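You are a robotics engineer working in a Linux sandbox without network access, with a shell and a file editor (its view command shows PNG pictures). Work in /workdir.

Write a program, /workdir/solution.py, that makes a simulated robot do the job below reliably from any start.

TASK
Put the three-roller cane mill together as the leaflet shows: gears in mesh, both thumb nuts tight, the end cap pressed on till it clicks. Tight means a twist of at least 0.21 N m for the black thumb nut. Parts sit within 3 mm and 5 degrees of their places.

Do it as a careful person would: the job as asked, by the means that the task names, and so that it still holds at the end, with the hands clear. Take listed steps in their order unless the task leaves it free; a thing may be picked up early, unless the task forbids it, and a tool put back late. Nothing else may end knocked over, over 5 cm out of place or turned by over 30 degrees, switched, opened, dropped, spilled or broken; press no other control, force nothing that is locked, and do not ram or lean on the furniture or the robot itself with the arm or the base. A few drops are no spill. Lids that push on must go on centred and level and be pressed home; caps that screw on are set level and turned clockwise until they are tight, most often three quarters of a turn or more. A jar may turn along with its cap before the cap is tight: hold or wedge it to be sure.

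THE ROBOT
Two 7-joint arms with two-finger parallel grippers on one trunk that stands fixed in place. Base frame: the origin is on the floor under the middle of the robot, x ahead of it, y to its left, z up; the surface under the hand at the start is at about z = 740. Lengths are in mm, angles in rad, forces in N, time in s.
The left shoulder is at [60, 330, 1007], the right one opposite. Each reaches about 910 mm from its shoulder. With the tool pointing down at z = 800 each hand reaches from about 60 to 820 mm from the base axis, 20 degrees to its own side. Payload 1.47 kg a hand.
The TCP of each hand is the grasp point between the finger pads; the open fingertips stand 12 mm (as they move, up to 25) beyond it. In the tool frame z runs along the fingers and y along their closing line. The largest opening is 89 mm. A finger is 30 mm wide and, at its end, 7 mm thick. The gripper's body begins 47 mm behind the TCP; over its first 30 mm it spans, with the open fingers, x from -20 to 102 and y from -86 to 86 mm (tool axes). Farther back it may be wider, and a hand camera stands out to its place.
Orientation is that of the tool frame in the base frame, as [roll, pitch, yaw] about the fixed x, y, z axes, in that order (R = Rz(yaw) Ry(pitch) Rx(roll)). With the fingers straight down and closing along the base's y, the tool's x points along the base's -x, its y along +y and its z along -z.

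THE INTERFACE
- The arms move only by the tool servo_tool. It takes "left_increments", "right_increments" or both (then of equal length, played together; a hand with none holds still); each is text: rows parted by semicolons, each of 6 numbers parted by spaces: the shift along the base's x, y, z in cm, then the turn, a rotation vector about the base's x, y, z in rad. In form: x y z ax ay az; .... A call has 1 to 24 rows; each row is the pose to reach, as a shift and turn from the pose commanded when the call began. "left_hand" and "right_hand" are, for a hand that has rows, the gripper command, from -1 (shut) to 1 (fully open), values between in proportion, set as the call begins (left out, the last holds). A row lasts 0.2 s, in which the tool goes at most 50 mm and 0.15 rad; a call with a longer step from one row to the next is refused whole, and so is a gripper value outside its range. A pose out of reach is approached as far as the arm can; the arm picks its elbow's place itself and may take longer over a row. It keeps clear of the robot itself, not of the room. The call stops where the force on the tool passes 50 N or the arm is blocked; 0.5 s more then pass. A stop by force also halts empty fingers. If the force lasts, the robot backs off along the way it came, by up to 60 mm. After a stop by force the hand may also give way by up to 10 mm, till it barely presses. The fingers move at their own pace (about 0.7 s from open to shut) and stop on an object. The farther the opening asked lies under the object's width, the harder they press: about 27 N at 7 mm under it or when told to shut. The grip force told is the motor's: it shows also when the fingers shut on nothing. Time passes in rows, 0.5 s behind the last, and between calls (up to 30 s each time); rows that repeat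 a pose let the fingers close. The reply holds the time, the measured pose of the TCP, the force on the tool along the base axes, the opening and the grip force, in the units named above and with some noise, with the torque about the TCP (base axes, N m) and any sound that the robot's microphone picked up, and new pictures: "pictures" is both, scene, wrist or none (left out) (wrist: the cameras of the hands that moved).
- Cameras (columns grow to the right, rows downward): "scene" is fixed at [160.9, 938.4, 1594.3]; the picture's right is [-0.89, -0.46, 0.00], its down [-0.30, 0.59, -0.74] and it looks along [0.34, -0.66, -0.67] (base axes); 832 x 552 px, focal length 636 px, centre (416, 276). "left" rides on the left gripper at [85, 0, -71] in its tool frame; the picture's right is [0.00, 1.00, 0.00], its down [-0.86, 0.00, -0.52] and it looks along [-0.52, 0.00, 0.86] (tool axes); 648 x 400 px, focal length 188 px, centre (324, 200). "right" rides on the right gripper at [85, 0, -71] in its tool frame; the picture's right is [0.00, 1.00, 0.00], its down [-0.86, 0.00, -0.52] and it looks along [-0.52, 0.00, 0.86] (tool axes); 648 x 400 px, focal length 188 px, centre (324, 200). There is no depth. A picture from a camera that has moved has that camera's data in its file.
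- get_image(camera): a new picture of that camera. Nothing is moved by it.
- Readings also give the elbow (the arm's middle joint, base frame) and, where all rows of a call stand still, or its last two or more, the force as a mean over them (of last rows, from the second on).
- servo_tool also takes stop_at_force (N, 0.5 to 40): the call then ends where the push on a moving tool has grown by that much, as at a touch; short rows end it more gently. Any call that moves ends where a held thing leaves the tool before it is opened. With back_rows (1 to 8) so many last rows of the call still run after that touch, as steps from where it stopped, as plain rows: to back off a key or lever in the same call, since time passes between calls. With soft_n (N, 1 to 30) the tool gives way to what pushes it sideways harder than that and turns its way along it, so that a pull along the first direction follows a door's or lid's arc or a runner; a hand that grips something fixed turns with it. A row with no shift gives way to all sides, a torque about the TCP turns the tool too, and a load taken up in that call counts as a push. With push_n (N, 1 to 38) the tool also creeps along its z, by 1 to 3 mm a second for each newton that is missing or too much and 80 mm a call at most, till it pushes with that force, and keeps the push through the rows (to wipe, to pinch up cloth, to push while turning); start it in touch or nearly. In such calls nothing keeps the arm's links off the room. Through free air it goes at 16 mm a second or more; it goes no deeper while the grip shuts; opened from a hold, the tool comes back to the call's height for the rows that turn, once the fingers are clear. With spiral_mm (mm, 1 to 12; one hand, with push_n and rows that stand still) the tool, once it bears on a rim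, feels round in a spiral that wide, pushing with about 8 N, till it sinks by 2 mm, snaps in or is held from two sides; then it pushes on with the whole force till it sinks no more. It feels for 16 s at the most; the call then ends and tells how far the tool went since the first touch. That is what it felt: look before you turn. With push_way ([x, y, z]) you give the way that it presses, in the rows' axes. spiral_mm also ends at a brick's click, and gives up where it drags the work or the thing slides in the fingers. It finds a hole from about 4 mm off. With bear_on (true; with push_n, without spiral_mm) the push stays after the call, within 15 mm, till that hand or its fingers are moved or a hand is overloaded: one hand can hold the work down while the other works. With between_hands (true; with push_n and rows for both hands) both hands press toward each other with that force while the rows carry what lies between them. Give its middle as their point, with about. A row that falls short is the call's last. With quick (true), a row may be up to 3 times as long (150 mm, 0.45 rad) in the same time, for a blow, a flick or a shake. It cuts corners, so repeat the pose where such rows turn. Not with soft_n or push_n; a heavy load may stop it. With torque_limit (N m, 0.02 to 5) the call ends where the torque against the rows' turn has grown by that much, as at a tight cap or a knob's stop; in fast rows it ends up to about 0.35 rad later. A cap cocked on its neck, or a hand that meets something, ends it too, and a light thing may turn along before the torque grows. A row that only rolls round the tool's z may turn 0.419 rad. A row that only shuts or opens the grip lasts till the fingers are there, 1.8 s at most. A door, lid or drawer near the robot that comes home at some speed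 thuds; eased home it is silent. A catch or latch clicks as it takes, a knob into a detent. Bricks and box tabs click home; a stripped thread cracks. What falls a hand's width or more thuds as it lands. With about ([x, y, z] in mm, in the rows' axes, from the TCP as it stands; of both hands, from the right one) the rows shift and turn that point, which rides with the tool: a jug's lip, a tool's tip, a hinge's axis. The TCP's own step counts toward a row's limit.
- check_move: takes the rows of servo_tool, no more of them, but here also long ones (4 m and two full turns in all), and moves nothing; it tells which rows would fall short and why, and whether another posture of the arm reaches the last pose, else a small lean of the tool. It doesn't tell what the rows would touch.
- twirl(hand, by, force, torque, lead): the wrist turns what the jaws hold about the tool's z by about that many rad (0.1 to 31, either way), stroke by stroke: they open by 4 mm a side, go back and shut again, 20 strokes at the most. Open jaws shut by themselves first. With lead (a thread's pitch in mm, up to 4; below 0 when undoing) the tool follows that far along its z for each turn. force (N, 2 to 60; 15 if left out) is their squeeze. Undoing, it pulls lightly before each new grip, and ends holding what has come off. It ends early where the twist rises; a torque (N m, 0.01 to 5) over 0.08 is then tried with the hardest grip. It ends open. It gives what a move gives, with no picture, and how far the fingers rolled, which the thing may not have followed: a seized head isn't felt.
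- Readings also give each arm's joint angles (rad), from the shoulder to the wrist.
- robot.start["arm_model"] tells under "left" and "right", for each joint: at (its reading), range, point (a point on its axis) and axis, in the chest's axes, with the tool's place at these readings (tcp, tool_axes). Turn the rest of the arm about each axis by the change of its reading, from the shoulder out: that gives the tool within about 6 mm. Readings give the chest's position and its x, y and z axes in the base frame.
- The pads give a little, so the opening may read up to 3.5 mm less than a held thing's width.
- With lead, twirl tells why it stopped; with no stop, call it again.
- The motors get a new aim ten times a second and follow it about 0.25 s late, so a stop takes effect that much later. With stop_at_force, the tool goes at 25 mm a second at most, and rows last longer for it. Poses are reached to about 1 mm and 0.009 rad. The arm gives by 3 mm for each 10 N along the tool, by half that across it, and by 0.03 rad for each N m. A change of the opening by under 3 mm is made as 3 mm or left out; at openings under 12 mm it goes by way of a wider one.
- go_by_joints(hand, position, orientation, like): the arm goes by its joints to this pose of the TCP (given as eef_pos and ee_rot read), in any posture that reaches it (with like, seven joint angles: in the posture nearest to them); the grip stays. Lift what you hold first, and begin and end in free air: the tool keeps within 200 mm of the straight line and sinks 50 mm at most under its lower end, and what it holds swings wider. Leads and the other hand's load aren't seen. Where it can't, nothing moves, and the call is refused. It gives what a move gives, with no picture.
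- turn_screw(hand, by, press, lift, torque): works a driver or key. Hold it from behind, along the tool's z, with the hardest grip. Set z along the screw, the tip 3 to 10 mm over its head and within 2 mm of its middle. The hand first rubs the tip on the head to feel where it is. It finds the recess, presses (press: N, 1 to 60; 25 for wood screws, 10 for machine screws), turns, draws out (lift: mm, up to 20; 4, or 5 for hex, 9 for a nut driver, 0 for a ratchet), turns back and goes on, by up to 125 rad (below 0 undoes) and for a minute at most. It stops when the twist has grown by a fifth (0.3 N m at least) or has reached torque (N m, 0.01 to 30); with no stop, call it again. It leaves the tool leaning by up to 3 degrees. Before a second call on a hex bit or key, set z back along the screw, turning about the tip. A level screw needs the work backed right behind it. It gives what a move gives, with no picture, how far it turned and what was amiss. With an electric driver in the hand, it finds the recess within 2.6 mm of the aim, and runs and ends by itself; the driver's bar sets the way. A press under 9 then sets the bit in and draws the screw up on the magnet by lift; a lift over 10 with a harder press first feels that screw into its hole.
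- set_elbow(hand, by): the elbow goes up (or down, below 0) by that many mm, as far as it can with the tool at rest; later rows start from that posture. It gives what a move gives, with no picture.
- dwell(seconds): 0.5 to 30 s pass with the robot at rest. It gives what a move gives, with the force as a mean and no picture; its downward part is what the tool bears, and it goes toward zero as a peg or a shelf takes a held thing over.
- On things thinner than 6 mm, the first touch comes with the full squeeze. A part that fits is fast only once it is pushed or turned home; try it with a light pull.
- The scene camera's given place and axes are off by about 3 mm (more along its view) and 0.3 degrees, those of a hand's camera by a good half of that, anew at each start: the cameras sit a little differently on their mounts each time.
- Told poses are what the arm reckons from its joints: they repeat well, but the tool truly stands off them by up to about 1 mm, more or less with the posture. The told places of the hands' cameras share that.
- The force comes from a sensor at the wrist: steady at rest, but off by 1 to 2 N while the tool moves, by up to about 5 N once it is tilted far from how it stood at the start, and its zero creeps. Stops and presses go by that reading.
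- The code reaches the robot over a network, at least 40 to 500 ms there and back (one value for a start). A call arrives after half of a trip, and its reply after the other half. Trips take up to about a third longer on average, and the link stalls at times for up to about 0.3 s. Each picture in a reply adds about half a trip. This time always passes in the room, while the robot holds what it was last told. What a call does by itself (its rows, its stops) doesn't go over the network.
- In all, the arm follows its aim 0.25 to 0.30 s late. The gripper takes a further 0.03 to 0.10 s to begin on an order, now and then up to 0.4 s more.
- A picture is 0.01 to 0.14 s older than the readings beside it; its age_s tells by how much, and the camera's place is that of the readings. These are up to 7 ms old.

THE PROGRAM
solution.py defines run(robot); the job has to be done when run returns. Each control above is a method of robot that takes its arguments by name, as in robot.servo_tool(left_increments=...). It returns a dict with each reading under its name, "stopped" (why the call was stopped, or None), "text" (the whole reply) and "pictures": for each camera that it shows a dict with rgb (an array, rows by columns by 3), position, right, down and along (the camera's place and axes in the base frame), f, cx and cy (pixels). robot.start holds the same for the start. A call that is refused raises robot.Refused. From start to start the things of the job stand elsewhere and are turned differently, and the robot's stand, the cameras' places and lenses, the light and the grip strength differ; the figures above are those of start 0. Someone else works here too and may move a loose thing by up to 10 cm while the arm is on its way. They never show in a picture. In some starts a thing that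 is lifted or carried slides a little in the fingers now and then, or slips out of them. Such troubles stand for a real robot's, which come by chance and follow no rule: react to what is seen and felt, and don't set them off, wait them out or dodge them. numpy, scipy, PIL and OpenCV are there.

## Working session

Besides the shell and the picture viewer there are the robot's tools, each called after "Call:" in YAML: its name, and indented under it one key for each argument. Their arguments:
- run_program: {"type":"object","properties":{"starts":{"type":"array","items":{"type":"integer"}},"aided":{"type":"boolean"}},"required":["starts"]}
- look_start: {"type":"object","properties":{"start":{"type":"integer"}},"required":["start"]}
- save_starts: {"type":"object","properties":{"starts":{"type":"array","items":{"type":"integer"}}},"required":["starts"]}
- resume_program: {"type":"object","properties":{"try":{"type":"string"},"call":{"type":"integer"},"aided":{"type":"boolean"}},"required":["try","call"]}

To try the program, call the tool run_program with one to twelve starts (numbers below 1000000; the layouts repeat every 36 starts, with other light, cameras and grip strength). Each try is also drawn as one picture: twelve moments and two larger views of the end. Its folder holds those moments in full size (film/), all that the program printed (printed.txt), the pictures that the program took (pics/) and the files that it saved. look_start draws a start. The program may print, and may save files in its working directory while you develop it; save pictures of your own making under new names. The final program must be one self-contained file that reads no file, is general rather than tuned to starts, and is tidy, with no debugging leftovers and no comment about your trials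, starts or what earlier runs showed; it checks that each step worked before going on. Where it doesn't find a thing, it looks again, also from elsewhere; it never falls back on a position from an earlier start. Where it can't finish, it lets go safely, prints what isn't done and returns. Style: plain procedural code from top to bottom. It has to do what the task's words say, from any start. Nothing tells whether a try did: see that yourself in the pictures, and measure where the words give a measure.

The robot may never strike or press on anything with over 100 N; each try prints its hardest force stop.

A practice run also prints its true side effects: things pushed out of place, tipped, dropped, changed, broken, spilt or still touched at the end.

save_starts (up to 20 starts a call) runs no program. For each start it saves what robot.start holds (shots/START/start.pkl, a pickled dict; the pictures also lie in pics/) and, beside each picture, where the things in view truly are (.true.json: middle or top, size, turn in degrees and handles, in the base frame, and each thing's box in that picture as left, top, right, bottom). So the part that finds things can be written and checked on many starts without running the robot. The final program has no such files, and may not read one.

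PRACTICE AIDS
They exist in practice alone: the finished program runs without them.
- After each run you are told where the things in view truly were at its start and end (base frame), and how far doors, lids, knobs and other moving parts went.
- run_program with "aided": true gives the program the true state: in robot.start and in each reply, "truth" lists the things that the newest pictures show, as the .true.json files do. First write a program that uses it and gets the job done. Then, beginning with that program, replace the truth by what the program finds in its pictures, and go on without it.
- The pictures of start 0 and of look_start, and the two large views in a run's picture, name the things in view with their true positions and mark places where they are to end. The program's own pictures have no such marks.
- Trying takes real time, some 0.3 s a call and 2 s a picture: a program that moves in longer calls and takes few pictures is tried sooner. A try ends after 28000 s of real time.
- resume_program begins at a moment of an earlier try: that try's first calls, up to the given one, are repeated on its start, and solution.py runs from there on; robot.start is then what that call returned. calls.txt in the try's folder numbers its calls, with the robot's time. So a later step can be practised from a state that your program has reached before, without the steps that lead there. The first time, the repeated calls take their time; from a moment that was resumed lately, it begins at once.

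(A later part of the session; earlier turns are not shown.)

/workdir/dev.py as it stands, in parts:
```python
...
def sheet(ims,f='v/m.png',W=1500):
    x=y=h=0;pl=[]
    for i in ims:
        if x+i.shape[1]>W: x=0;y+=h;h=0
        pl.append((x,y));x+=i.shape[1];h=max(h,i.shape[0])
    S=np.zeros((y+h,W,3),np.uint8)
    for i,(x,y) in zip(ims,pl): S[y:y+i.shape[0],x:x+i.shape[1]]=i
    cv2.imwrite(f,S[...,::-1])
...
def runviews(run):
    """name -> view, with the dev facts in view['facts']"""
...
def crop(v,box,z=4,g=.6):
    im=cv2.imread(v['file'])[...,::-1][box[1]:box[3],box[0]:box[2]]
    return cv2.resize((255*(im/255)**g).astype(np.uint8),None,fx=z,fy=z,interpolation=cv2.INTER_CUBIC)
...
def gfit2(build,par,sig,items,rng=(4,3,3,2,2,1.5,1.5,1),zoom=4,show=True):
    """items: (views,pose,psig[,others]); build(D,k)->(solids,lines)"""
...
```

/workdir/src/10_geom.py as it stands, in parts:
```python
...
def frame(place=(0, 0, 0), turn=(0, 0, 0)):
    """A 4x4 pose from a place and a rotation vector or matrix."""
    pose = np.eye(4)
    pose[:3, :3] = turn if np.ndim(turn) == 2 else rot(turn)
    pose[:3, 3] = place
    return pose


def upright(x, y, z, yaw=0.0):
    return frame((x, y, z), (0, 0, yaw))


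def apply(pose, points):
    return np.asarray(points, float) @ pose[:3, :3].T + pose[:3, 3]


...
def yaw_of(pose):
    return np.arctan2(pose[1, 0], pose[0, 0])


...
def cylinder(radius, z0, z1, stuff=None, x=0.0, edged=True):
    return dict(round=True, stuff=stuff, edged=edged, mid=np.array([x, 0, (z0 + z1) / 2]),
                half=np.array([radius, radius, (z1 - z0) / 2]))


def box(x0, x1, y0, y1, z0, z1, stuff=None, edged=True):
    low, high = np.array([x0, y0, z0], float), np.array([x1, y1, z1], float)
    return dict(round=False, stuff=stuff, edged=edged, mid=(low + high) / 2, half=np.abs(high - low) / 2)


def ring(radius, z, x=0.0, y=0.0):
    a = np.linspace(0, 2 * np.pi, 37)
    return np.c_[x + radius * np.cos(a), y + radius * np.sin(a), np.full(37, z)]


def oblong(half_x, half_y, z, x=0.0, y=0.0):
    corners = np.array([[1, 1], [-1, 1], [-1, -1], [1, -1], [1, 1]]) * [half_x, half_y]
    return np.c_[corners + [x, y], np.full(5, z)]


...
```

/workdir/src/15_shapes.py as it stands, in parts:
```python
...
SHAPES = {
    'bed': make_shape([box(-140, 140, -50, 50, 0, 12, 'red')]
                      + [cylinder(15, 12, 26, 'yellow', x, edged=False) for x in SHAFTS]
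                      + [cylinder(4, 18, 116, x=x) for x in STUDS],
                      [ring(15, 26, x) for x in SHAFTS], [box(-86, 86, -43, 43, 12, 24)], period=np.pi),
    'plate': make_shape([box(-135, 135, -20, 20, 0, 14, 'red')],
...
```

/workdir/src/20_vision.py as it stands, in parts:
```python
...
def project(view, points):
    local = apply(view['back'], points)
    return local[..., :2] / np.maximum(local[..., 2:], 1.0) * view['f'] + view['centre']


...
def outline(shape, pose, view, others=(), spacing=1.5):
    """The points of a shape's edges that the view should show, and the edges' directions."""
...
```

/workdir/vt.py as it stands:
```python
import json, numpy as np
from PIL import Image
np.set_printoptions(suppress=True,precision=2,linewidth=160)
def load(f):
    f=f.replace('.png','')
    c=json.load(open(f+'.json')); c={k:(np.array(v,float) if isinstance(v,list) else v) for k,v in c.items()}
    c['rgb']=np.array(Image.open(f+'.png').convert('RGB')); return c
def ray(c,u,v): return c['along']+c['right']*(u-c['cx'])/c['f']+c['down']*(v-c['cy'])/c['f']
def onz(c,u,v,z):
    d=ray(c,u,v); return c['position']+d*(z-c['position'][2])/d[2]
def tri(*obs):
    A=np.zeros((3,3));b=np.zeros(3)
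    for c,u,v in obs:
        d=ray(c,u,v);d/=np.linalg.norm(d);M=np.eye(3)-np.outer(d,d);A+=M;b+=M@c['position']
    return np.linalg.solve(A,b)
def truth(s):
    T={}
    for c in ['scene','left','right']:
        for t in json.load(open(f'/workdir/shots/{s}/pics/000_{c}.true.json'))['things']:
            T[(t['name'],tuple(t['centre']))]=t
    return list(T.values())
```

```bash
cd /workdir && for s in 0 5 7; do echo == $s; ./lg 011_start$s '.' 190 | awk '/STEP crank/{f=1} f' | grep -v 'resurvey\|find ' | head -${N:-48}; done
```

```text
== 0
1065.3 #310 STEP crank 0 cost 0.74 left 0.00 <418.3 45.6 743.8|-0.0 5.6 85.3>
1075.7 #312 L 34 <429.0 182.6 856.0|179.9 -5.9 -94.5> err [-1.13,0.06,0.57] F [0.4,0.2,-0.1] op 44.40 0.10  
1075.7 #313 view 1 crank <419.0 44.6 738.6|-0.0 2.3 85.3> [0.66,-1.02,-5.23] like 0.66 0.68
1079.9 #314 L 8 <419.4 45.8 814.7|179.9 -2.4 -94.7> err [0.31,0.12,-0.67] F [0.3,0.4,-0.4] op 44.40 0.10  
1079.9 #315 view 2 crank <419.0 44.5 739.6|-0.0 4.0 85.3> [-0.02,-0.07,1.05] like 0.60 0.70
1084.5 #316 L 14 <419.5 46.2 766.7|-179.8 -3.9 -94.7> err [0.37,-0.19,0.32] F [0.2,0.4,-0.1] op 44.40 0.10  
1085.8 #317 L 2 <419.5 46.1 766.9|-179.8 -3.9 -94.7> err [0.37,-0.29,0.52] F [0.3,0.2,0.1] op 30.00 23.50  
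1087.3 #318 L 3 <418.7 46.7 778.7|-179.7 -4.0 -94.8> err [-0.8,0.6,-0.2] F [0.5,0.5,-1.3] op 30.00 23.50  
1096.3 #320 L 32 <611.3 91.6 925.9|-179.9 0.4 92.6> err [0.25,-1.18,0.96] F [-0.3,-2.3,-0.9] op 30.00 24.20  
1096.3 #321 mill <607.5 177.1 739.8|-0.0 0.0 -87.1> moved [-0.27,-0.05,-0.33] share 0.54 edges 0.45
1096.3 #321 held crank change [-0.23,-0.07,0.92] [0.01,-0.91,0.15] share 0.13 edges [0.14]
1096.3 #321 square dark roller 0.00 0.14 [-0.0,0.36,-0.02] 0.48 [0.39]
1099.8 #322 L 6 <607.3 178.6 937.4|-179.8 -1.1 90.4> err [-0.34,1.42,-2.01] F [0.6,0.2,-1.7] op 30.00 23.70  
1099.8 #323 mill <607.5 177.2 739.4|-0.0 0.0 -87.3> moved [0.04,0.13,-0.44] share 0.57 edges 0.45
1099.8 #323 held crank change [2.7,-0.02,1.09] [0.07,-1.1,0.32] share 0.16 edges [0.12]
1099.8 #323 square dark roller 0.00 -0.11 [0.07,0.15,-0.04] 0.50 [0.4]
1102.8 #324 L 2 <608.3 174.7 930.9|179.7 -1.6 90.5> err [0.61,0.67,1.49] F [0.4,2.2,1.0] op 30.00 23.80  
1106.2 #325 L 14 <607.9 175.3 912.3|179.8 -1.9 90.6> err [0.21,1.27,7.66] F [0.3,3.3,0.0] op 30.00 23.70 TOUCH13
1106.2 #325 PUSH crank left 5.66 side [0.36,1.26]
1123.8 #326 L 4 <606.4 175.7 905.7|179.9 -1.8 91.0> err [-1.5,0.4,-6.6] F [1.1,0.2,6.0] op 29.60 23.40  the left tool went since the first touch: [-1.5,0.4,-6.5]
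1123.8 #326 SPIRAL left -0.95 side [-1.22,1.6]
1124.9 #327 L 1 <606.0 175.7 905.4|179.8 -2.0 90.5> err [-0.47,0.07,-1.24] F [2.2,-0.1,4.1] op 29.60 23.40  
1126.0 #328 L 1 <606.5 175.6 905.2|-179.7 -1.9 92.8> err [-0.13,-0.05,-1.44] F [0.1,0.4,3.5] op 29.60 23.90  
1127.8 #329 L 5 <606.6 175.8 904.6|-179.8 -2.0 93.1> err [-0.03,0.15,7.96] F [1.4,-0.6,-0.7] op 29.60 23.70 TOUCH4
1127.8 #329 PUSH crank left 5.97 side [-0.07,0.2]
1145.3 #330 L 4 <606.8 177.4 899.8|-179.8 -2.0 91.7> err [0.2,1.6,-4.8] F [-0.6,-0.8,8.1] op 29.60 23.50  the left tool went since the first touch: [-0.2,1.1,-4.8]
1145.3 #330 SPIRAL left 1.17 side [0.21,1.81]
1147.2 #331 L 2 <606.6 177.4 899.6|-179.9 -2.0 91.6> err [-0.2,0.0,-0.2] F [0.3,0.1,-0.4] op 44.40 0.00  
1148.8 #332 L 3 <604.9 178.4 944.4|-179.3 -2.2 91.6> err [-1.7,1.0,-5.2] F [0.3,-0.1,-0.5] op 44.40 0.00  
1148.8 #333 SEATED crank [0.09,0.06,8.56] -0.16 share 0.25 edges [0.23] colour 0.37
1148.8 #333 truth 
1148.8 #333 STEP cap 0 cost 0.52 left 0.00 <571.1 -29.8 740.3|0.0 0.0 -0.0>
1158.3 #335 L 30 <549.5 51.7 958.3|179.8 -0.1 -74.9> err [-0.31,-0.11,-0.63] F [0.4,0.4,-0.4] op 36.30 0.20  
1158.3 #336 view 1 cap <571.8 -30.5 740.3|0.0 0.0 -0.0> [0.77,-0.76,-0.03] like 0.86 1.00
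1162.6 #337 L 11 <572.2 -30.8 791.5|-179.9 0.0 -74.9> err [0.38,-0.27,0.06] F [0.5,0.1,-0.3] op 36.30 0.10  
1162.6 #338 view 2 cap <571.7 -30.8 739.0|0.0 0.0 -75.0> [-0.14,-0.27,-1.35] like 0.80 1.00
1166.0 #339 L 8 <571.3 -30.5 766.0|-179.8 0.0 -74.9> err [-0.39,0.3,-0.06] F [0.3,0.1,-0.2] op 36.30 0.10  
1167.9 #340 L 2 <572.1 -30.8 766.0|179.7 -0.1 -75.4> err [0.41,0.0,-0.06] F [0.3,0.1,-0.4] op 21.80 26.40  
1169.4 #341 L 3 <572.2 -30.7 777.9|179.7 -0.1 -75.4> err [0.1,0.1,-0.1] F [0.4,0.3,-0.4] op 21.80 27.00  
1174.6 #342 L 17 <562.1 248.7 923.8|179.7 0.1 -57.6> err [-0.55,0.19,-0.12] F [0.4,0.3,-0.4] op 21.80 26.50  
1174.6 #343 mill <609.1 176.2 739.1|-0.0 0.0 -87.4> moved [1.55,-1.02,-0.26] share 0.50 edges 0.40
1174.6 #343 held cap change [-0.32,-0.1,0.05] [-0.01,-0.02,0.0] share 0.58 edges [0.52]
1178.0 #344 L 6 <609.5 175.6 937.8|-180.0 -0.3 -57.7> err [0.17,-0.29,0.3] F [0.5,0.3,-0.4] op 21.80 27.10  
1178.0 #345 mill <609.1 176.5 738.9|-0.0 0.0 -87.3> moved [0.06,0.3,-0.24] share 0.47 edges 0.37
1178.0 #345 held cap change [0.02,-0.03,0.07] [-0.0,-0.02,-0.0] share 0.64 edges [0.43]
1181.3 #346 L 3 <609.5 176.5 926.6|179.6 0.2 -57.7> err [0.15,0.3,0.03] F [0.5,0.3,-0.1] op 21.80 26.20  
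1183.5 #347 L 10 <610.0 175.9 922.4|179.5 -0.3 -57.7> err [0.65,-0.3,10.32] F [0.2,0.2,0.5] op 21.80 26.90 TOUCH7
1183.5 #347 CAP touch 10.32
== 5
 984.3 #325 STEP crank 0 cost 1.08 left 0.00 <470.0 -110.4 739.2|-0.0 1.9 -55.4>
 993.7 #327 L 29 <455.2 -87.0 869.7|180.0 1.9 -55.3> err [0.51,0.16,0.84] F [0.3,0.0,-0.4] op 43.60 0.00  
 993.7 #328 view 1 crank <470.9 -110.0 738.9|-0.0 1.6 -55.4> [0.91,0.37,-0.29] like 0.68 0.76
 996.6 #329 L 5 <471.1 -110.5 815.7|-180.0 1.7 -55.8> err [-0.29,0.14,0.0] F [0.4,0.2,-0.5] op 43.60 0.10  
 996.6 #330 view 2 crank <470.9 -110.1 739.9|-0.0 2.4 -55.5> [-0.01,-0.06,0.96] like 0.67 0.84
1000.9 #331 L 14 <472.2 -110.9 767.1|180.0 2.2 -55.3> err [0.61,0.11,0.46] F [0.4,0.3,-0.3] op 43.60 0.10  
1002.8 #332 L 2 <472.0 -111.2 767.0|180.0 2.7 -55.2> err [0.41,-0.19,0.36] F [1.2,1.6,1.4] op 30.00 20.30  
1004.1 #333 L 3 <470.3 -111.6 778.0|180.0 2.8 -55.3> err [-1.7,-0.4,-1.0] F [0.6,0.5,-1.8] op 30.00 20.10  
1008.8 #334 L 17 <562.8 209.4 923.7|-179.9 0.2 -79.7> err [0.16,0.26,0.21] F [0.4,-0.2,-1.0] op 30.00 20.40  
1008.8 #335 mill <578.2 122.9 740.0|-0.0 0.0 -80.2> moved [1.07,-2.82,1.39] share 0.36 edges 0.27
1008.8 #335 mill <578.2 122.9 740.0|-0.0 0.0 -80.2> moved [1.07,-2.82,1.39] share 0.36 edges 0.27
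1008.8 #335 mill <609.8 15.4 740.2|-0.0 0.0 -75.4> moved [32.68,-110.35,1.59] share 0.18 edges 0.17
1008.8 #335 TROUBLE the mill does not look as it should
1029.1 #336 L 7 <563.2 209.7 983.1|180.0 -0.1 -79.8> err [0.4,0.3,-0.6] F [0.5,-0.1,-2.9] op 29.60 20.80  
1033.0 #337 L 14 <351.4 -192.4 806.9|-179.7 0.4 -119.9> err [-0.42,-0.07,-0.29] F [0.2,0.2,-2.7] op 29.60 20.30  
1033.0 #338 held crank change [3.48,-0.65,1.39] [0.05,1.4,0.4] share 0.15 edges [0.12]
1034.4 #339 L 2 <347.0 -193.2 779.2|179.6 0.8 -120.0> err [-5.64,-3.59,4.54] F [-6.8,-0.5,4.9] op 29.60 20.60  
1035.9 #340 L 16 <347.3 -192.9 778.7|179.6 0.9 -120.0> err [-5.34,-3.29,13.04] F [0.5,0.1,-2.7] op 29.60 20.00 TOUCH4
1037.1 #341 L 2 <347.4 -193.2 778.5|179.5 0.6 -120.1> err [0.1,-0.3,-0.2] F [0.4,0.1,-0.8] op 44.40 0.00  heard: thud,thud,thud
1038.4 #342 L 3 <347.3 -192.6 828.9|179.5 0.6 -120.1> err [-0.1,0.6,0.4] F [0.5,0.1,-0.6] op 44.40 0.10  
1046.1 #344 L 27 <350.9 529.3 1066.9|179.8 0.0 34.7> err [0.9,-0.6,-0.2] F [0.4,0.1,-0.8] op 44.40 0.10  
1050.0 #345 R 15 <569.6 -129.7 1060.0|-179.9 -14.3 0.1> err [-0.4,0.3,0.0] F [0.5,-0.1,0.2] op 68.40 0.20  
1054.0 #347 R 15 <350.7 -530.8 1067.6|-180.0 -0.1 -34.9> err [0.7,-0.7,0.5] F [0.8,0.1,0.0] op 68.40 0.00  
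1058.8 #348 L 15 <539.1 110.9 1060.0|-179.8 -14.4 0.2> err [-0.9,0.9,0.0] F [0.5,-0.4,-0.5] op 44.40 0.20  
1061.6 #350 L 8 <599.9 399.8 1059.9|180.0 -14.1 -0.3> err [-0.1,-0.2,-0.1] F [0.2,-0.6,-0.7] op 44.40 0.20  
1064.2 #352 L 8 <520.1 650.2 1059.9|-180.0 -14.2 0.1> err [0.1,0.2,-0.1] F [0.5,-0.4,-0.4] op 44.40 0.00  
1064.2 #353 mill <578.3 126.2 738.7|-0.0 0.0 -79.9> moved [1.17,0.45,0.1] share 0.45 edges 0.36
1064.2 #353 TROUBLE no crank is found that a hand can take
1071.3 #354 L 7 <350.0 530.1 1066.7|-180.0 -0.3 34.9> err [0.0,0.2,-0.4] F [0.4,0.5,-0.3] op 44.40 0.00  
1074.2 #355 R 10 <378.8 -200.3 978.9|179.9 -14.4 0.0> err [-1.2,-0.3,-1.1] F [0.6,0.0,0.1] op 68.40 0.10  
1077.2 #357 R 9 <650.9 -299.3 980.3|-180.0 -14.1 0.1> err [0.9,0.7,0.3] F [0.5,0.3,0.3] op 68.40 0.00  
1079.9 #359 R 8 <639.5 -40.3 980.1|-180.0 -14.4 34.3> err [-0.5,-0.3,0.1] F [0.7,0.2,0.2] op 68.40 0.10  
1084.6 #361 R 19 <349.6 -530.0 1067.2|179.8 -0.1 -34.5> err [-0.4,0.1,0.1] F [1.0,0.2,-0.1] op 68.40 0.10  
1088.3 #362 L 14 <359.3 59.3 980.2|179.8 -14.4 -40.2> err [-0.7,-0.7,0.2] F [0.9,0.0,-0.6] op 44.40 0.00  
1092.2 #364 L 10 <640.7 199.7 980.0|-179.8 -14.3 -34.3> err [0.7,-0.3,0.0] F [1.0,-0.3,-0.9] op 44.40 0.10  
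1095.1 #366 L 9 <359.6 330.1 979.7|179.8 -14.4 -0.1> err [-0.4,0.1,-0.3] F [0.6,-0.5,-0.7] op 44.40 0.10  
1098.3 #368 L 10 <690.4 450.6 980.0|-179.8 -14.3 11.5> err [0.4,0.6,0.0] F [0.3,-0.1,-0.3] op 44.40 0.00  
1101.7 #370 L 11 <369.3 639.5 980.1|179.7 -13.9 40.3> err [-0.7,-0.5,0.1] F [-0.2,0.1,-0.2] op 44.40 0.00  
1104.4 #372 L 7 <600.7 700.1 980.2|180.0 -14.6 28.5> err [0.7,0.1,0.2] F [-0.1,-0.2,-0.4] op 44.40 0.10  
1104.4 #373 mill <579.5 125.1 740.2|-0.0 0.0 -79.9> moved [1.2,-1.15,1.51] share 0.44 edges 0.44
1104.4 #373 TROUBLE no crank is found that a hand can take
1115.6 #374 L 9 <350.1 530.9 1066.9|-179.6 0.1 34.4> err [0.1,1.0,-0.2] F [0.3,0.1,-0.2] op 44.40 0.10  
1119.5 #375 R 15 <569.8 -129.4 1060.2|180.0 -14.4 -0.1> err [-0.2,0.6,0.2] F [0.7,-0.1,0.3] op 68.40 0.10  
1123.5 #377 R 15 <350.6 -531.0 1066.5|-179.9 0.0 -34.3> err [0.6,-0.9,-0.6] F [1.0,0.1,0.2] op 68.40 0.00  
1127.4 #378 L 15 <539.6 110.0 1060.2|179.7 -14.4 0.2> err [-0.4,0.0,0.2] F [0.4,0.0,-0.8] op 44.40 0.00  
1130.2 #380 L 8 <600.5 399.9 1059.8|-179.9 -14.1 0.0> err [0.5,-0.1,-0.2] F [0.2,-0.3,-0.1] op 44.40 0.10  
1133.7 #382 L 8 <519.8 649.2 1060.1|179.7 -14.4 0.0> err [-0.2,-0.8,0.1] F [0.4,-0.5,-0.6] op 44.40 0.10  
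1133.7 #383 mill <578.4 126.3 738.8|-0.0 0.0 -79.9> moved [-1.07,1.19,-1.45] share 0.45 edges 0.34
== 7
1098.7 #332 STEP crank 0 cost 0.45 left 0.00 <355.9 75.5 742.9|0.0 4.6 -13.2>
1104.4 #333 L 18 <326.6 82.5 872.1|179.8 4.6 -13.0> err [-0.42,-0.56,0.58] F [0.3,-0.1,0.7] op 44.40 0.10  
1104.4 #334 view 1 crank <355.7 76.3 740.9|0.0 3.6 -14.0> [-0.27,0.85,-2.02] like 0.73 0.87
1107.6 #335 L 5 <357.7 76.7 816.5|-179.8 3.6 -14.1> err [0.42,0.79,-1.15] F [0.4,0.1,0.4] op 44.40 0.10  
1107.6 #336 view 2 crank <355.5 76.1 741.7|0.0 4.4 -14.0> [-0.15,-0.24,0.85] like 0.68 0.82
1111.9 #337 L 14 <357.7 75.6 769.3|180.0 4.3 -13.9> err [0.19,0.02,0.83] F [0.3,0.1,0.8] op 44.40 0.10  
1113.6 #338 L 2 <357.8 75.6 768.6|-180.0 4.6 -14.1> err [0.29,0.02,0.13] F [-0.3,0.2,3.7] op 30.00 27.20  
1115.0 #339 L 3 <357.2 75.2 780.8|180.0 4.4 -14.1> err [-0.6,-0.4,0.2] F [0.7,0.1,-0.4] op 30.00 27.50  
1120.5 #340 L 20 <539.9 382.7 924.3|179.8 0.5 -95.5> err [-0.8,0.73,0.01] F [-2.8,0.6,1.6] op 29.50 27.90  
1120.5 #341 mill <532.0 297.4 738.4|-0.0 0.0 -95.1> moved [-0.21,-0.18,-0.96] share 0.35 edges 0.33
1120.5 #341 mill <532.0 297.4 738.4|-0.0 0.0 -95.1> moved [-0.21,-0.18,-0.96] share 0.35 edges 0.33
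1120.5 #341 mill <532.0 297.4 737.9|-0.0 0.0 -95.2> moved [-0.22,-0.17,-1.48] share 0.35 edges 0.32
1120.5 #341 TROUBLE the mill does not look as it should
1140.1 #342 L 7 <540.9 382.6 984.0|-179.8 0.6 -95.0> err [1.0,-0.1,-0.3] F [0.3,0.1,-1.6] op 29.50 27.60  
1144.8 #343 L 18 <351.5 -192.5 806.9|-179.9 0.0 -165.4> err [-0.24,-0.44,-0.06] F [0.4,0.2,-1.3] op 29.50 28.20  
1144.8 #344 held crank change [-0.64,-0.06,-0.23] [-0.01,-0.22,0.29] share 0.09 edges [0.03]
1146.5 #345 L 2 <351.3 -192.5 773.6|179.9 -0.4 -164.8> err [0.09,-0.36,0.86] F [0.5,-0.4,2.2] op 29.50 27.60  
1147.9 #346 L 10 <351.2 -192.1 773.3|179.8 -0.2 -164.8> err [-0.01,0.04,9.56] F [0.1,0.0,0.3] op 29.50 27.40 TOUCH3
1149.3 #347 L 2 <351.2 -192.2 773.3|179.8 -0.2 -164.9> err [0.0,-0.1,0.0] F [0.4,-0.1,0.8] op 44.40 0.00  heard: thud
1150.8 #348 L 3 <351.8 -192.0 823.1|179.8 -0.2 -164.9> err [0.6,0.2,-0.2] F [0.2,-0.2,0.5] op 44.40 0.10  heard: thud
1158.9 #350 L 32 <349.7 529.5 1067.3|-179.8 0.3 34.8> err [-0.4,-0.5,0.3] F [0.4,-0.2,0.6] op 44.40 0.00  
1162.8 #351 R 15 <569.8 -129.7 1059.7|-179.9 -14.3 0.0> err [-0.2,0.3,-0.3] F [0.0,-1.0,-0.3] op 88.80 0.10  
1167.0 #353 R 15 <349.2 -530.6 1066.8|-179.9 0.0 -34.5> err [-0.9,-0.6,-0.2] F [0.6,-1.2,-0.1] op 88.80 0.00  
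1171.1 #354 L 15 <540.1 109.9 1060.2|179.9 -14.5 0.1> err [0.1,-0.1,0.2] F [0.3,0.0,0.5] op 44.40 0.10  
1174.0 #356 L 8 <598.8 400.4 1059.8|179.9 -14.5 0.0> err [-1.2,0.4,-0.2] F [0.5,0.0,0.6] op 44.40 0.00  
1177.2 #358 L 8 <520.1 650.0 1060.0|-179.8 -14.1 0.0> err [0.1,0.0,0.0] F [0.4,0.0,0.8] op 44.40 0.00  
1177.2 #359 mill <530.8 298.4 739.9|-0.0 0.0 -95.2> moved [-1.36,0.8,0.58] share 0.44 edges 0.39
1177.2 #359 TROUBLE no crank is found that a hand can take
1184.9 #360 L 7 <350.9 529.7 1066.7|179.6 -0.2 34.5> err [0.8,-0.3,-0.3] F [0.5,0.0,0.5] op 44.40 0.10  
1187.9 #361 R 10 <380.2 -200.1 980.3|180.0 -14.2 -0.3> err [0.2,-0.1,0.3] F [-0.2,-1.0,-0.2] op 88.80 0.00  
1191.2 #363 R 9 <650.2 -300.4 980.0|-179.9 -14.4 0.1> err [0.2,-0.4,0.0] F [-0.2,-1.0,-0.2] op 88.80 0.10  
1194.2 #365 R 8 <639.4 -39.2 979.2|179.8 -14.3 34.3> err [-0.6,0.8,-0.8] F [0.0,-0.9,0.1] op 88.80 0.00  
1199.2 #367 R 19 <350.2 -530.7 1067.6|-179.9 0.0 -34.4> err [0.1,-0.7,0.6] F [0.4,-1.1,-0.3] op 88.80 0.20  
1203.0 #368 L 14 <359.9 60.1 980.2|-180.0 -14.2 -40.1> err [-0.1,0.1,0.2] F [0.6,0.1,0.8] op 44.40 0.00  
1206.5 #370 L 10 <640.1 199.7 979.7|180.0 -14.3 -34.4> err [0.1,-0.3,-0.3] F [0.7,0.0,0.6] op 44.40 0.20  
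1209.9 #372 L 9 <359.7 330.3 979.9|-179.9 -14.5 -0.1> err [-0.3,0.3,-0.1] F [0.7,-0.2,0.8] op 44.40 0.20  
1213.7 #374 L 10 <690.2 449.9 980.9|179.9 -14.1 11.6> err [0.2,-0.1,0.9] F [0.4,0.1,0.8] op 44.40 0.10  
1217.2 #376 L 11 <370.0 639.7 979.5|179.9 -14.2 40.1> err [0.0,-0.3,-0.5] F [0.8,-0.1,0.6] op 44.40 0.00  
1220.3 #378 L 7 <599.9 700.1 979.8|-179.7 -14.3 28.7> err [-0.1,0.1,-0.2] F [0.4,-0.1,0.7] op 44.40 0.00  
1220.3 #379 mill <531.0 298.6 740.6|-0.0 0.0 -95.3> moved [0.19,0.15,0.62] share 0.42 edges 0.46
1220.3 #379 TROUBLE no crank is found that a hand can take
1229.2 #380 L 7 <600.1 699.7 1040.2|-179.7 -14.3 28.6> err [0.2,-0.4,0.4] F [0.5,-0.1,0.5] op 44.40 0.30  
1231.9 #381 L 9 <349.9 530.7 1066.6|179.9 -0.2 34.9> err [-0.2,0.7,-0.4] F [0.5,-0.3,0.4] op 44.40 0.10  
1235.9 #382 R 15 <569.8 -129.3 1059.7|-179.9 -14.2 -0.4> err [-0.2,0.7,-0.3] F [-0.2,-0.9,-0.1] op 88.80 0.00  
1240.0 #384 R 15 <350.2 -530.8 1067.3|-179.6 -0.4 -34.5> err [0.1,-0.8,0.3] F [0.6,-1.1,0.0] op 88.80 0.00  
1244.1 #385 L 15 <539.9 109.1 1059.9|-179.9 -14.2 -0.2> err [-0.1,-0.9,-0.1] F [0.4,-0.2,0.6] op 44.40 0.10  
1247.2 #387 L 8 <600.0 400.7 1060.0|179.8 -14.3 -0.1> err [0.0,0.7,0.0] F [0.3,-0.2,0.5] op 44.40 0.20  
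1250.4 #389 L 8 <520.4 650.1 1060.0|-179.8 -14.3 0.0> err [0.4,0.1,0.0] F [0.4,0.0,0.7] op 44.40 0.10  
```

```bash
cd /workdir && cat > t.py <<'E'
from dev import *
V=runviews('011_start3')
ims=[crop(V[k],(0,0,648,400),1,.6) for k in (295,297,302,304,320,341)]
ims=[cv2.resize(i,None,fx=1.15,fy=1.15) for i in ims]
sheet(ims)
E
python t.py
```

```text
(no output)
```

View /workdir/v/m.png

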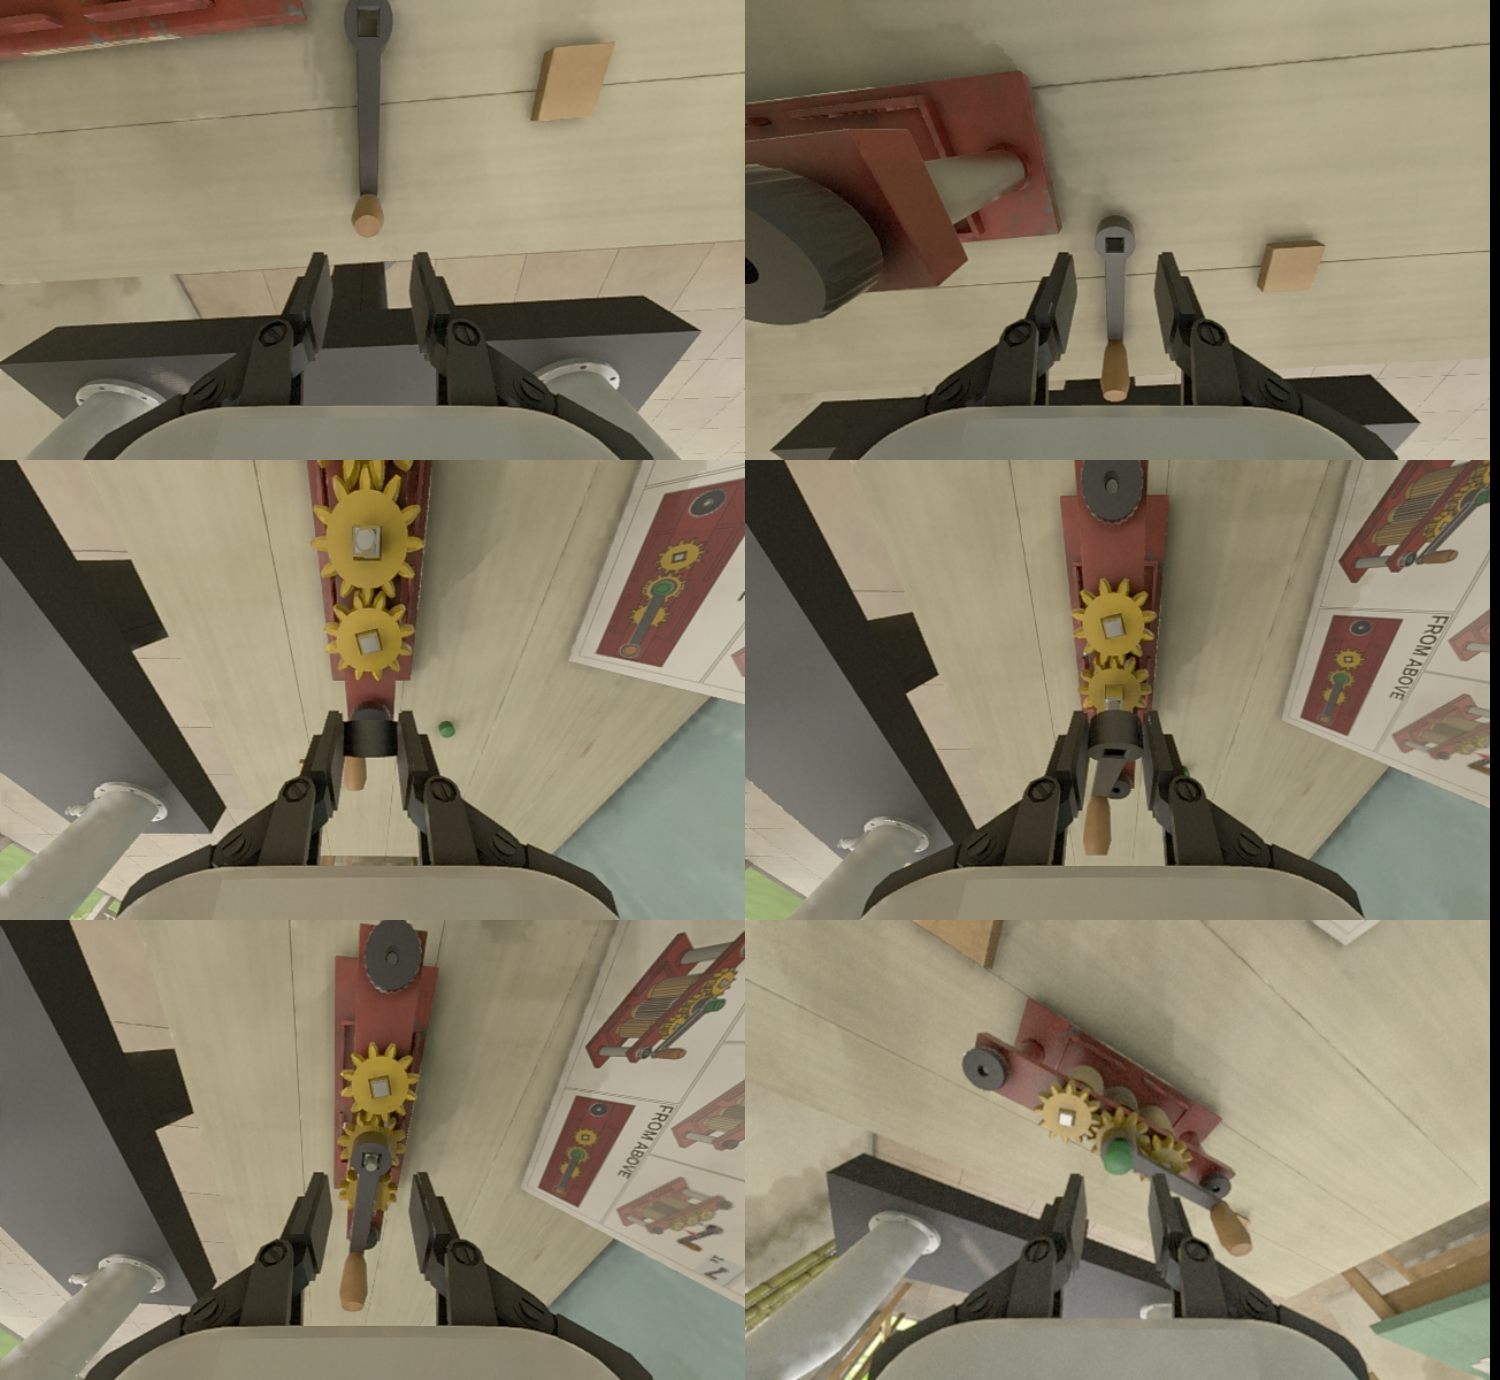

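```bash
cd /workdir && python - <<'E'
import json,glob
from vt import truth
for s in (0,3,5,7):
    for t in truth(s):
        if t['name'] in('mill crank','green end cap','wooden rest block'): print(s,t)
E
cat > t.py <<'E'
from dev import *
ims=[]
for r,ks in (('011_start3',(295,297,320,341)),('011_start0',(313,315,333)),('011_start5',(328,330)),('011_start7',(334,336))):
    V=runviews(r)
    for k in ks:
        v=V[k]; c=[t for t in v['facts']['things'] if t['kind']=='crank'][0]
        P=project(v,apply(c['pose'],SHAPES['crank']['cloud']))
        lo=np.maximum(P.min(0)-12,0).astype(int);hi=np.minimum(P.max(0)+12,v['size']).astype(int)
        ims.append(crop(v,(*lo,*hi),min(3.5,560/(hi-lo)[1]),.5))
sheet(ims)
E
python t.py
```

```text
0 {'name': 'mill crank', 'centre': [422.0, 105.0, 767.0], 'size': [146.0, 30.0, 62.0], 'yaw': 85.0, 'tilt': 5, 'foot_top_z': [730.0, 804.0], 'box': [397, 146, 468, 167]}
3 {'name': 'mill crank', 'centre': [417.0, -73.0, 767.0], 'size': [146.0, 30.0, 62.0], 'yaw': 175.0, 'tilt': 5, 'foot_top_z': [730.0, 804.0], 'box': [364, 88, 399, 168]}
5 {'name': 'mill crank', 'centre': [503.0, -159.0, 771.0], 'size': [146.0, 30.0, 62.0], 'yaw': -56.0, 'tilt': 0, 'foot_top_z': [740.0, 802.0], 'box': [285, 172, 339, 219]}
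7 {'name': 'mill crank', 'centre': [413.0, 60.0, 767.0], 'size': [146.0, 30.0, 62.0], 'yaw': -14.0, 'tilt': 5, 'foot_top_z': [730.0, 804.0], 'box': [361, 60, 406, 160]}
```

View /workdir/v/m.png

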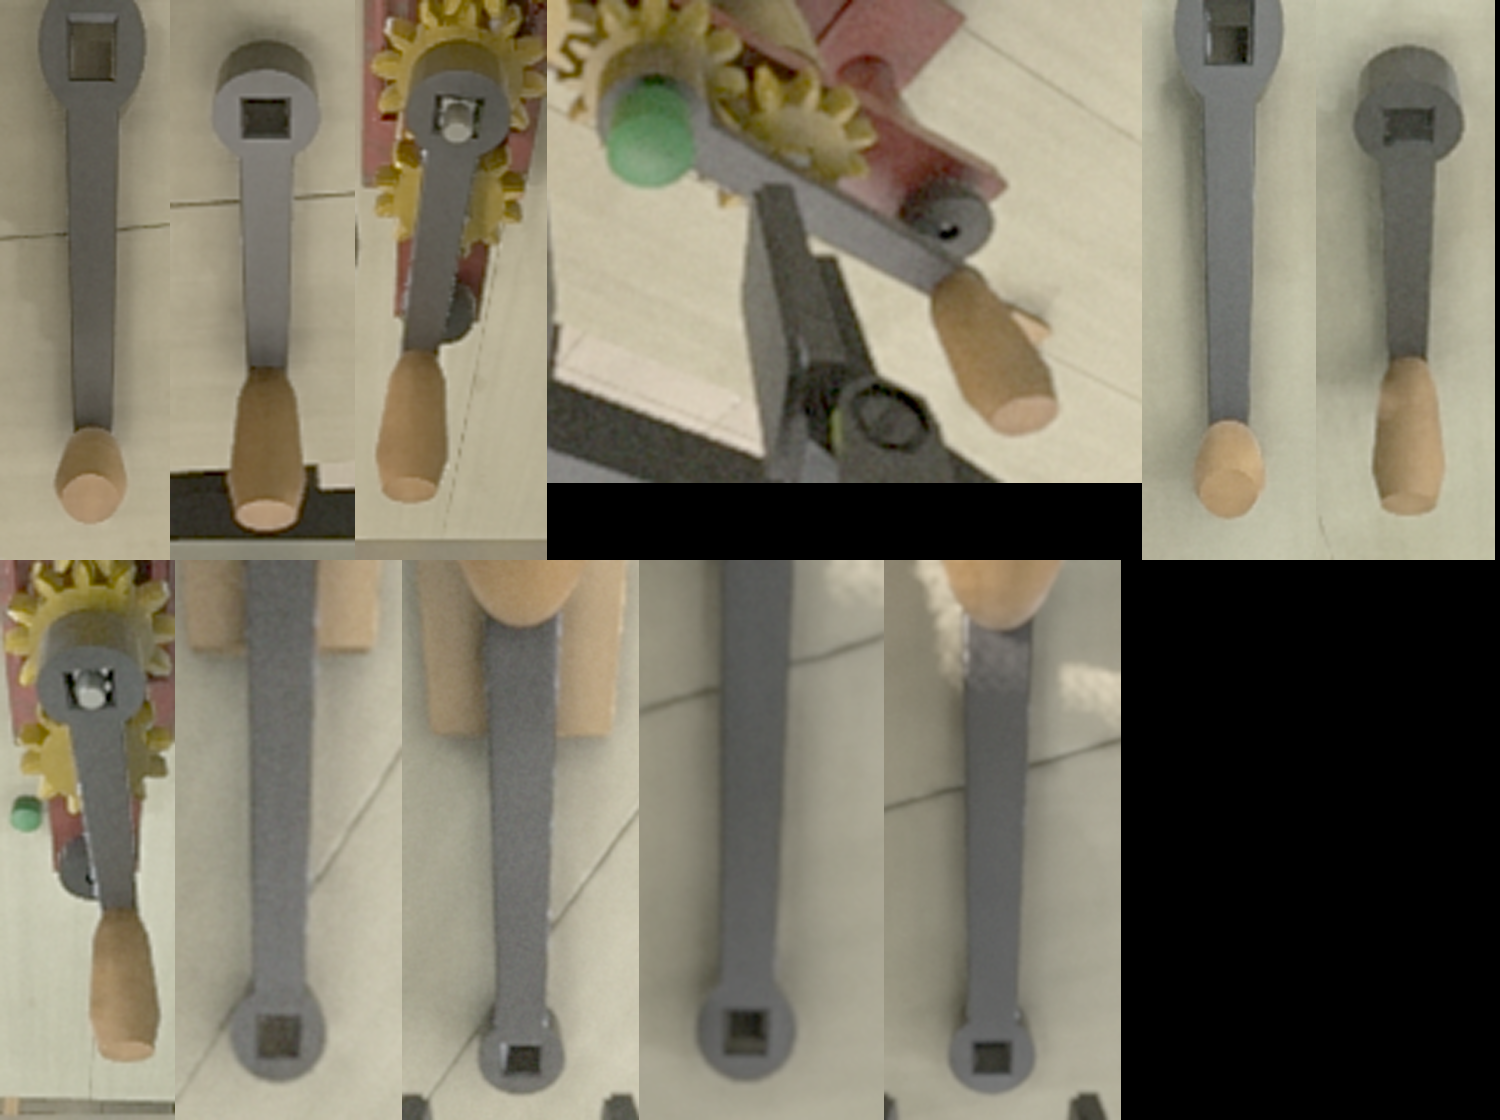

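```bash
cd /workdir && grep -l "end cap" shots/*/pics/*.json runs/*/pics/*.json 2>/dev/null | head -5; python - <<'E'
import json,glob
n=0
for f in glob.glob('/workdir/shots/*/pics/*.true.json'):
    T=json.load(open(f)); T=T if isinstance(T,list) else T.get('things',T)
    for t in T:
        if isinstance(t,dict) and t.get('name') in('green end cap','wooden rest block') and n<6: print(f,t); n+=1
E
ls runs/011_start3 runs/011_start3/film | head -100 | tr '\n' ' '
cat > t.py <<'E'
from dev import *
items=[]
for r,ks,tilt in (('011_start3',(295,297),5),('011_start0',(313,315),5),('011_start5',(328,330),0),('011_start7',(334,336),5)):
    V=runviews(r); vs=[V[k] for k in ks]
    c=[t for t in vs[-1]['facts']['things'] if t['kind']=='crank'][0]['pose']
    p=upright(c[0,3],c[1,3],740+(1.3 if tilt else 0),yaw_of(c))@frame(turn=(0,np.radians(tilt),0))
    items.append((vs,p,[3,3,1,.001,.01,.03]))
def build(D,k):
    return [box(14,112,-D['w'],D['w'],D['z0'],D['z1']),cylinder(D['r'],0,D['h']),cylinder(D['hr'],35,D['hz'],x=D['L'],edged=False),cylinder(8.5,16,62,x=D['L'],edged=False)],[oblong(D['s'],D['s'],D['h']),ring(D['tr'],62,D['L'])]
sheet(gfit2(build,dict(w=8,z0=10,z1=16,r=15,h=16,hr=11,hz=50,L=120,s=6.9,tr=8.5),{'*':1.5},items,zoom=3))
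E
python t.py
```

```text
runs/011_start3: calls.txt film film.png fit_014_left_pick.jpg fit_016_left_pick.jpg fit_021_left_held.jpg fit_021_left_mill.jpg fit_023_left_held.jpg fit_023_left_mill.jpg fit_028_left_seated.jpg fit_030_left_pick.jpg fit_032_left_pick.jpg fit_037_left_held.jpg fit_037_left_mill.jpg fit_039_left_held.jpg fit_039_left_mill.jpg fit_044_left_seated.jpg fit_046_left_pick.jpg fit_048_left_pick.jpg fit_053_left_held.jpg fit_053_left_mill.jpg fit_055_left_held.jpg fit_055_left_mill.jpg fit_060_left_seated.jpg fit_062_left_pick.jpg fit_064_left_pick.jpg fit_069_left_held.jpg fit_069_left_mill.jpg fit_071_left_held.jpg fit_071_left_mill.jpg fit_078_left_seated.jpg fit_080_left_pick.jpg fit_082_left_pick.jpg fit_087_left_held.jpg fit_087_left_mill.jpg fit_089_left_held.jpg fit_089_left_mill.jpg fit_096_left_seated.jpg fit_098_left_pick.jpg fit_100_left_pick.jpg fit_107_left_held.jpg fit_107_left_mill.jpg fit_109_left_held.jpg fit_117_left_seated.jpg fit_119_left_pick.jpg fit_121_left_pick.jpg fit_128_left_mill.jpg fit_134_left_pick.jpg fit_136_left_pick.jpg fit_141_left_held.jpg fit_141_left_mill.jpg fit_143_left_held.jpg fit_143_left_mill.jpg fit_149_left_seated.jpg fit_151_left_pick.jpg fit_153_left_pick.jpg fit_158_left_held.jpg fit_158_left_mill.jpg fit_160_left_held.jpg fit_160_left_mill.jpg fit_165_left_seated.jpg fit_167_left_pick.jpg fit_169_left_pick.jpg fit_174_left_held.jpg fit_174_left_mill.jpg fit_176_left_held.jpg fit_176_left_mill.jpg fit_181_left_seated.jpg fit_183_left_pick.jpg fit_185_left_pick.jpg fit_190_left_held.jpg fit_190_left_mill.jpg fit_192_left_held.jpg fit_192_left_mill.jpg fit_205_left_seated.jpg fit_207_left_pick.jpg fit_209_left_pick.jpg fit_214_left_held.jpg fit_214_left_mill.jpg fit_216_left_held.jpg fit_216_left_mill.jpg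 fit_226_left_seated.jpg fit_228_left_mill.jpg fit_228_left_square_-47.jpg fit_230_left_pick.jpg fit_232_left_pick.jpg fit_237_left_held.jpg fit_237_left_mill.jpg fit_237_left_square_-47.jpg fit_239_left_held.jpg fit_239_left_mill.jpg fit_247_left_seated.jpg fit_249_left_mill.jpg fit_249_left_square_47.jpg fit_251_left_pick.jpg fit_253_left_pick.jpg fit_258_left_held.jpg fit_258_left_mill.jpg fit_258_left_square_47.jpg w=8.05(0.05) z0=11.33(1.27) z1=15.25(0.81) r=14.85(0.07) h=17.89(0.42) hr=11.00(1.50) hz=50.00(1.50) L=117.73(0.32) s=6.73(0.10) tr=9.05(0.16) rms 0.29
   0 [0.83 0.06 1.  ] [-0.    0.05 -0.03]
   1 [ 0.72 -0.04  0.05] [-0.01 -0.23  0.  ]
   2 [ 0.89 -0.02 -0.9 ] [ 0.    0.32 -0.02]
   3 [ 0.23 -0.21 -0.34] [ 0.   -0.11 -0.08]
```

```bash
cd /workdir && cat > t.py <<'E'
from dev import *
ims=[]
for r,ks in (('011_start3',(323,325,330,332,341)),('011_start0',(336,338,343,345,354))):
    V=runviews(r)
    for k in ks:
        v=V[k]; f=v['facts']
        c=v['tool']@f['held']['grip'] if f['held'] else [t for t in f['things'] if t['kind']=='cap'][0]['pose']
        P=project(v,apply(c,SHAPES['cap']['cloud']))
        lo=np.maximum(P.min(0)-14,0).astype(int);hi=np.minimum(P.max(0)+14,v['size']).astype(int)
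        z=290/(hi-lo).max(); im=crop(v,(*lo,*hi),z,.5)
        for p in project(v,outline(SHAPES['cap'],c,v)[0])[::2]: cv2.circle(im,tuple(np.round((p-lo+.5)*z-.5).astype(int)),1,(255,0,255),-1)
        ims.append(im)
sheet(ims)
E
python t.py; ./lg 011_start0 '.' 220 | tail -14
```

```text
1183.5 #347 CAP touch 10.32
1186.4 #348 L 10 <611.6 174.4 920.4|-180.0 -0.8 -57.7> err [1.6,-1.5,-2.0] F [-1.2,0.5,14.0] op 21.80 26.80  
1186.4 #348 CAP 15 [2.57,-2.0,8.32] ['stopped','text','clock','chest position','chest axes','truth','pictures']
1189.4 #349 L 10 <613.2 172.9 916.4|-179.7 -1.0 -57.7> err [1.6,-1.5,-4.0] F [-3.1,-0.5,24.4] op 21.50 26.00  
1189.4 #349 CAP 25 [4.34,-3.52,4.32] ['stopped','text','clock','chest position','chest axes','truth','pictures']
1192.3 #350 L 10 <614.3 172.9 912.0|-179.9 -0.9 -57.8> err [1.1,0.0,-4.4] F [-5.3,0.3,35.5] op 21.50 25.10  
1192.3 #350 CAP 36 [5.3,-3.51,-0.08] ['stopped','text','clock','chest position','chest axes','truth','pictures']
1194.0 #351 L 8 <615.0 173.1 913.3|-180.0 -0.7 -57.8> err [5.65,-3.1,-3.78] F [-0.9,0.0,2.0] op 21.50 25.40 TOUCH4
1194.0 #351 CAP pull -3.78
1195.5 #352 L 2 <615.0 173.0 911.6|-180.0 -0.7 -57.8> err [0.0,-0.1,-1.7] F [0.8,0.3,0.8] op 35.50 0.10  heard: thud
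1197.0 #353 L 3 <614.6 173.2 960.9|-180.0 -0.7 -57.8> err [-0.4,0.2,-0.7] F [0.3,0.1,-0.4] op 35.50 0.00  
1197.0 #354 SEATED cap [-0.06,-0.03,15.32] -0.00 share 0.17 edges [-0.05] colour 0.02
1197.0 #354 truth []
1201.9 #355 L 15 <350.5 530.1 1067.5|179.8 -0.1 34.7> err [0.3,0.1,0.3] F [0.4,0.2,-0.3] op 35.50 0.10  
```

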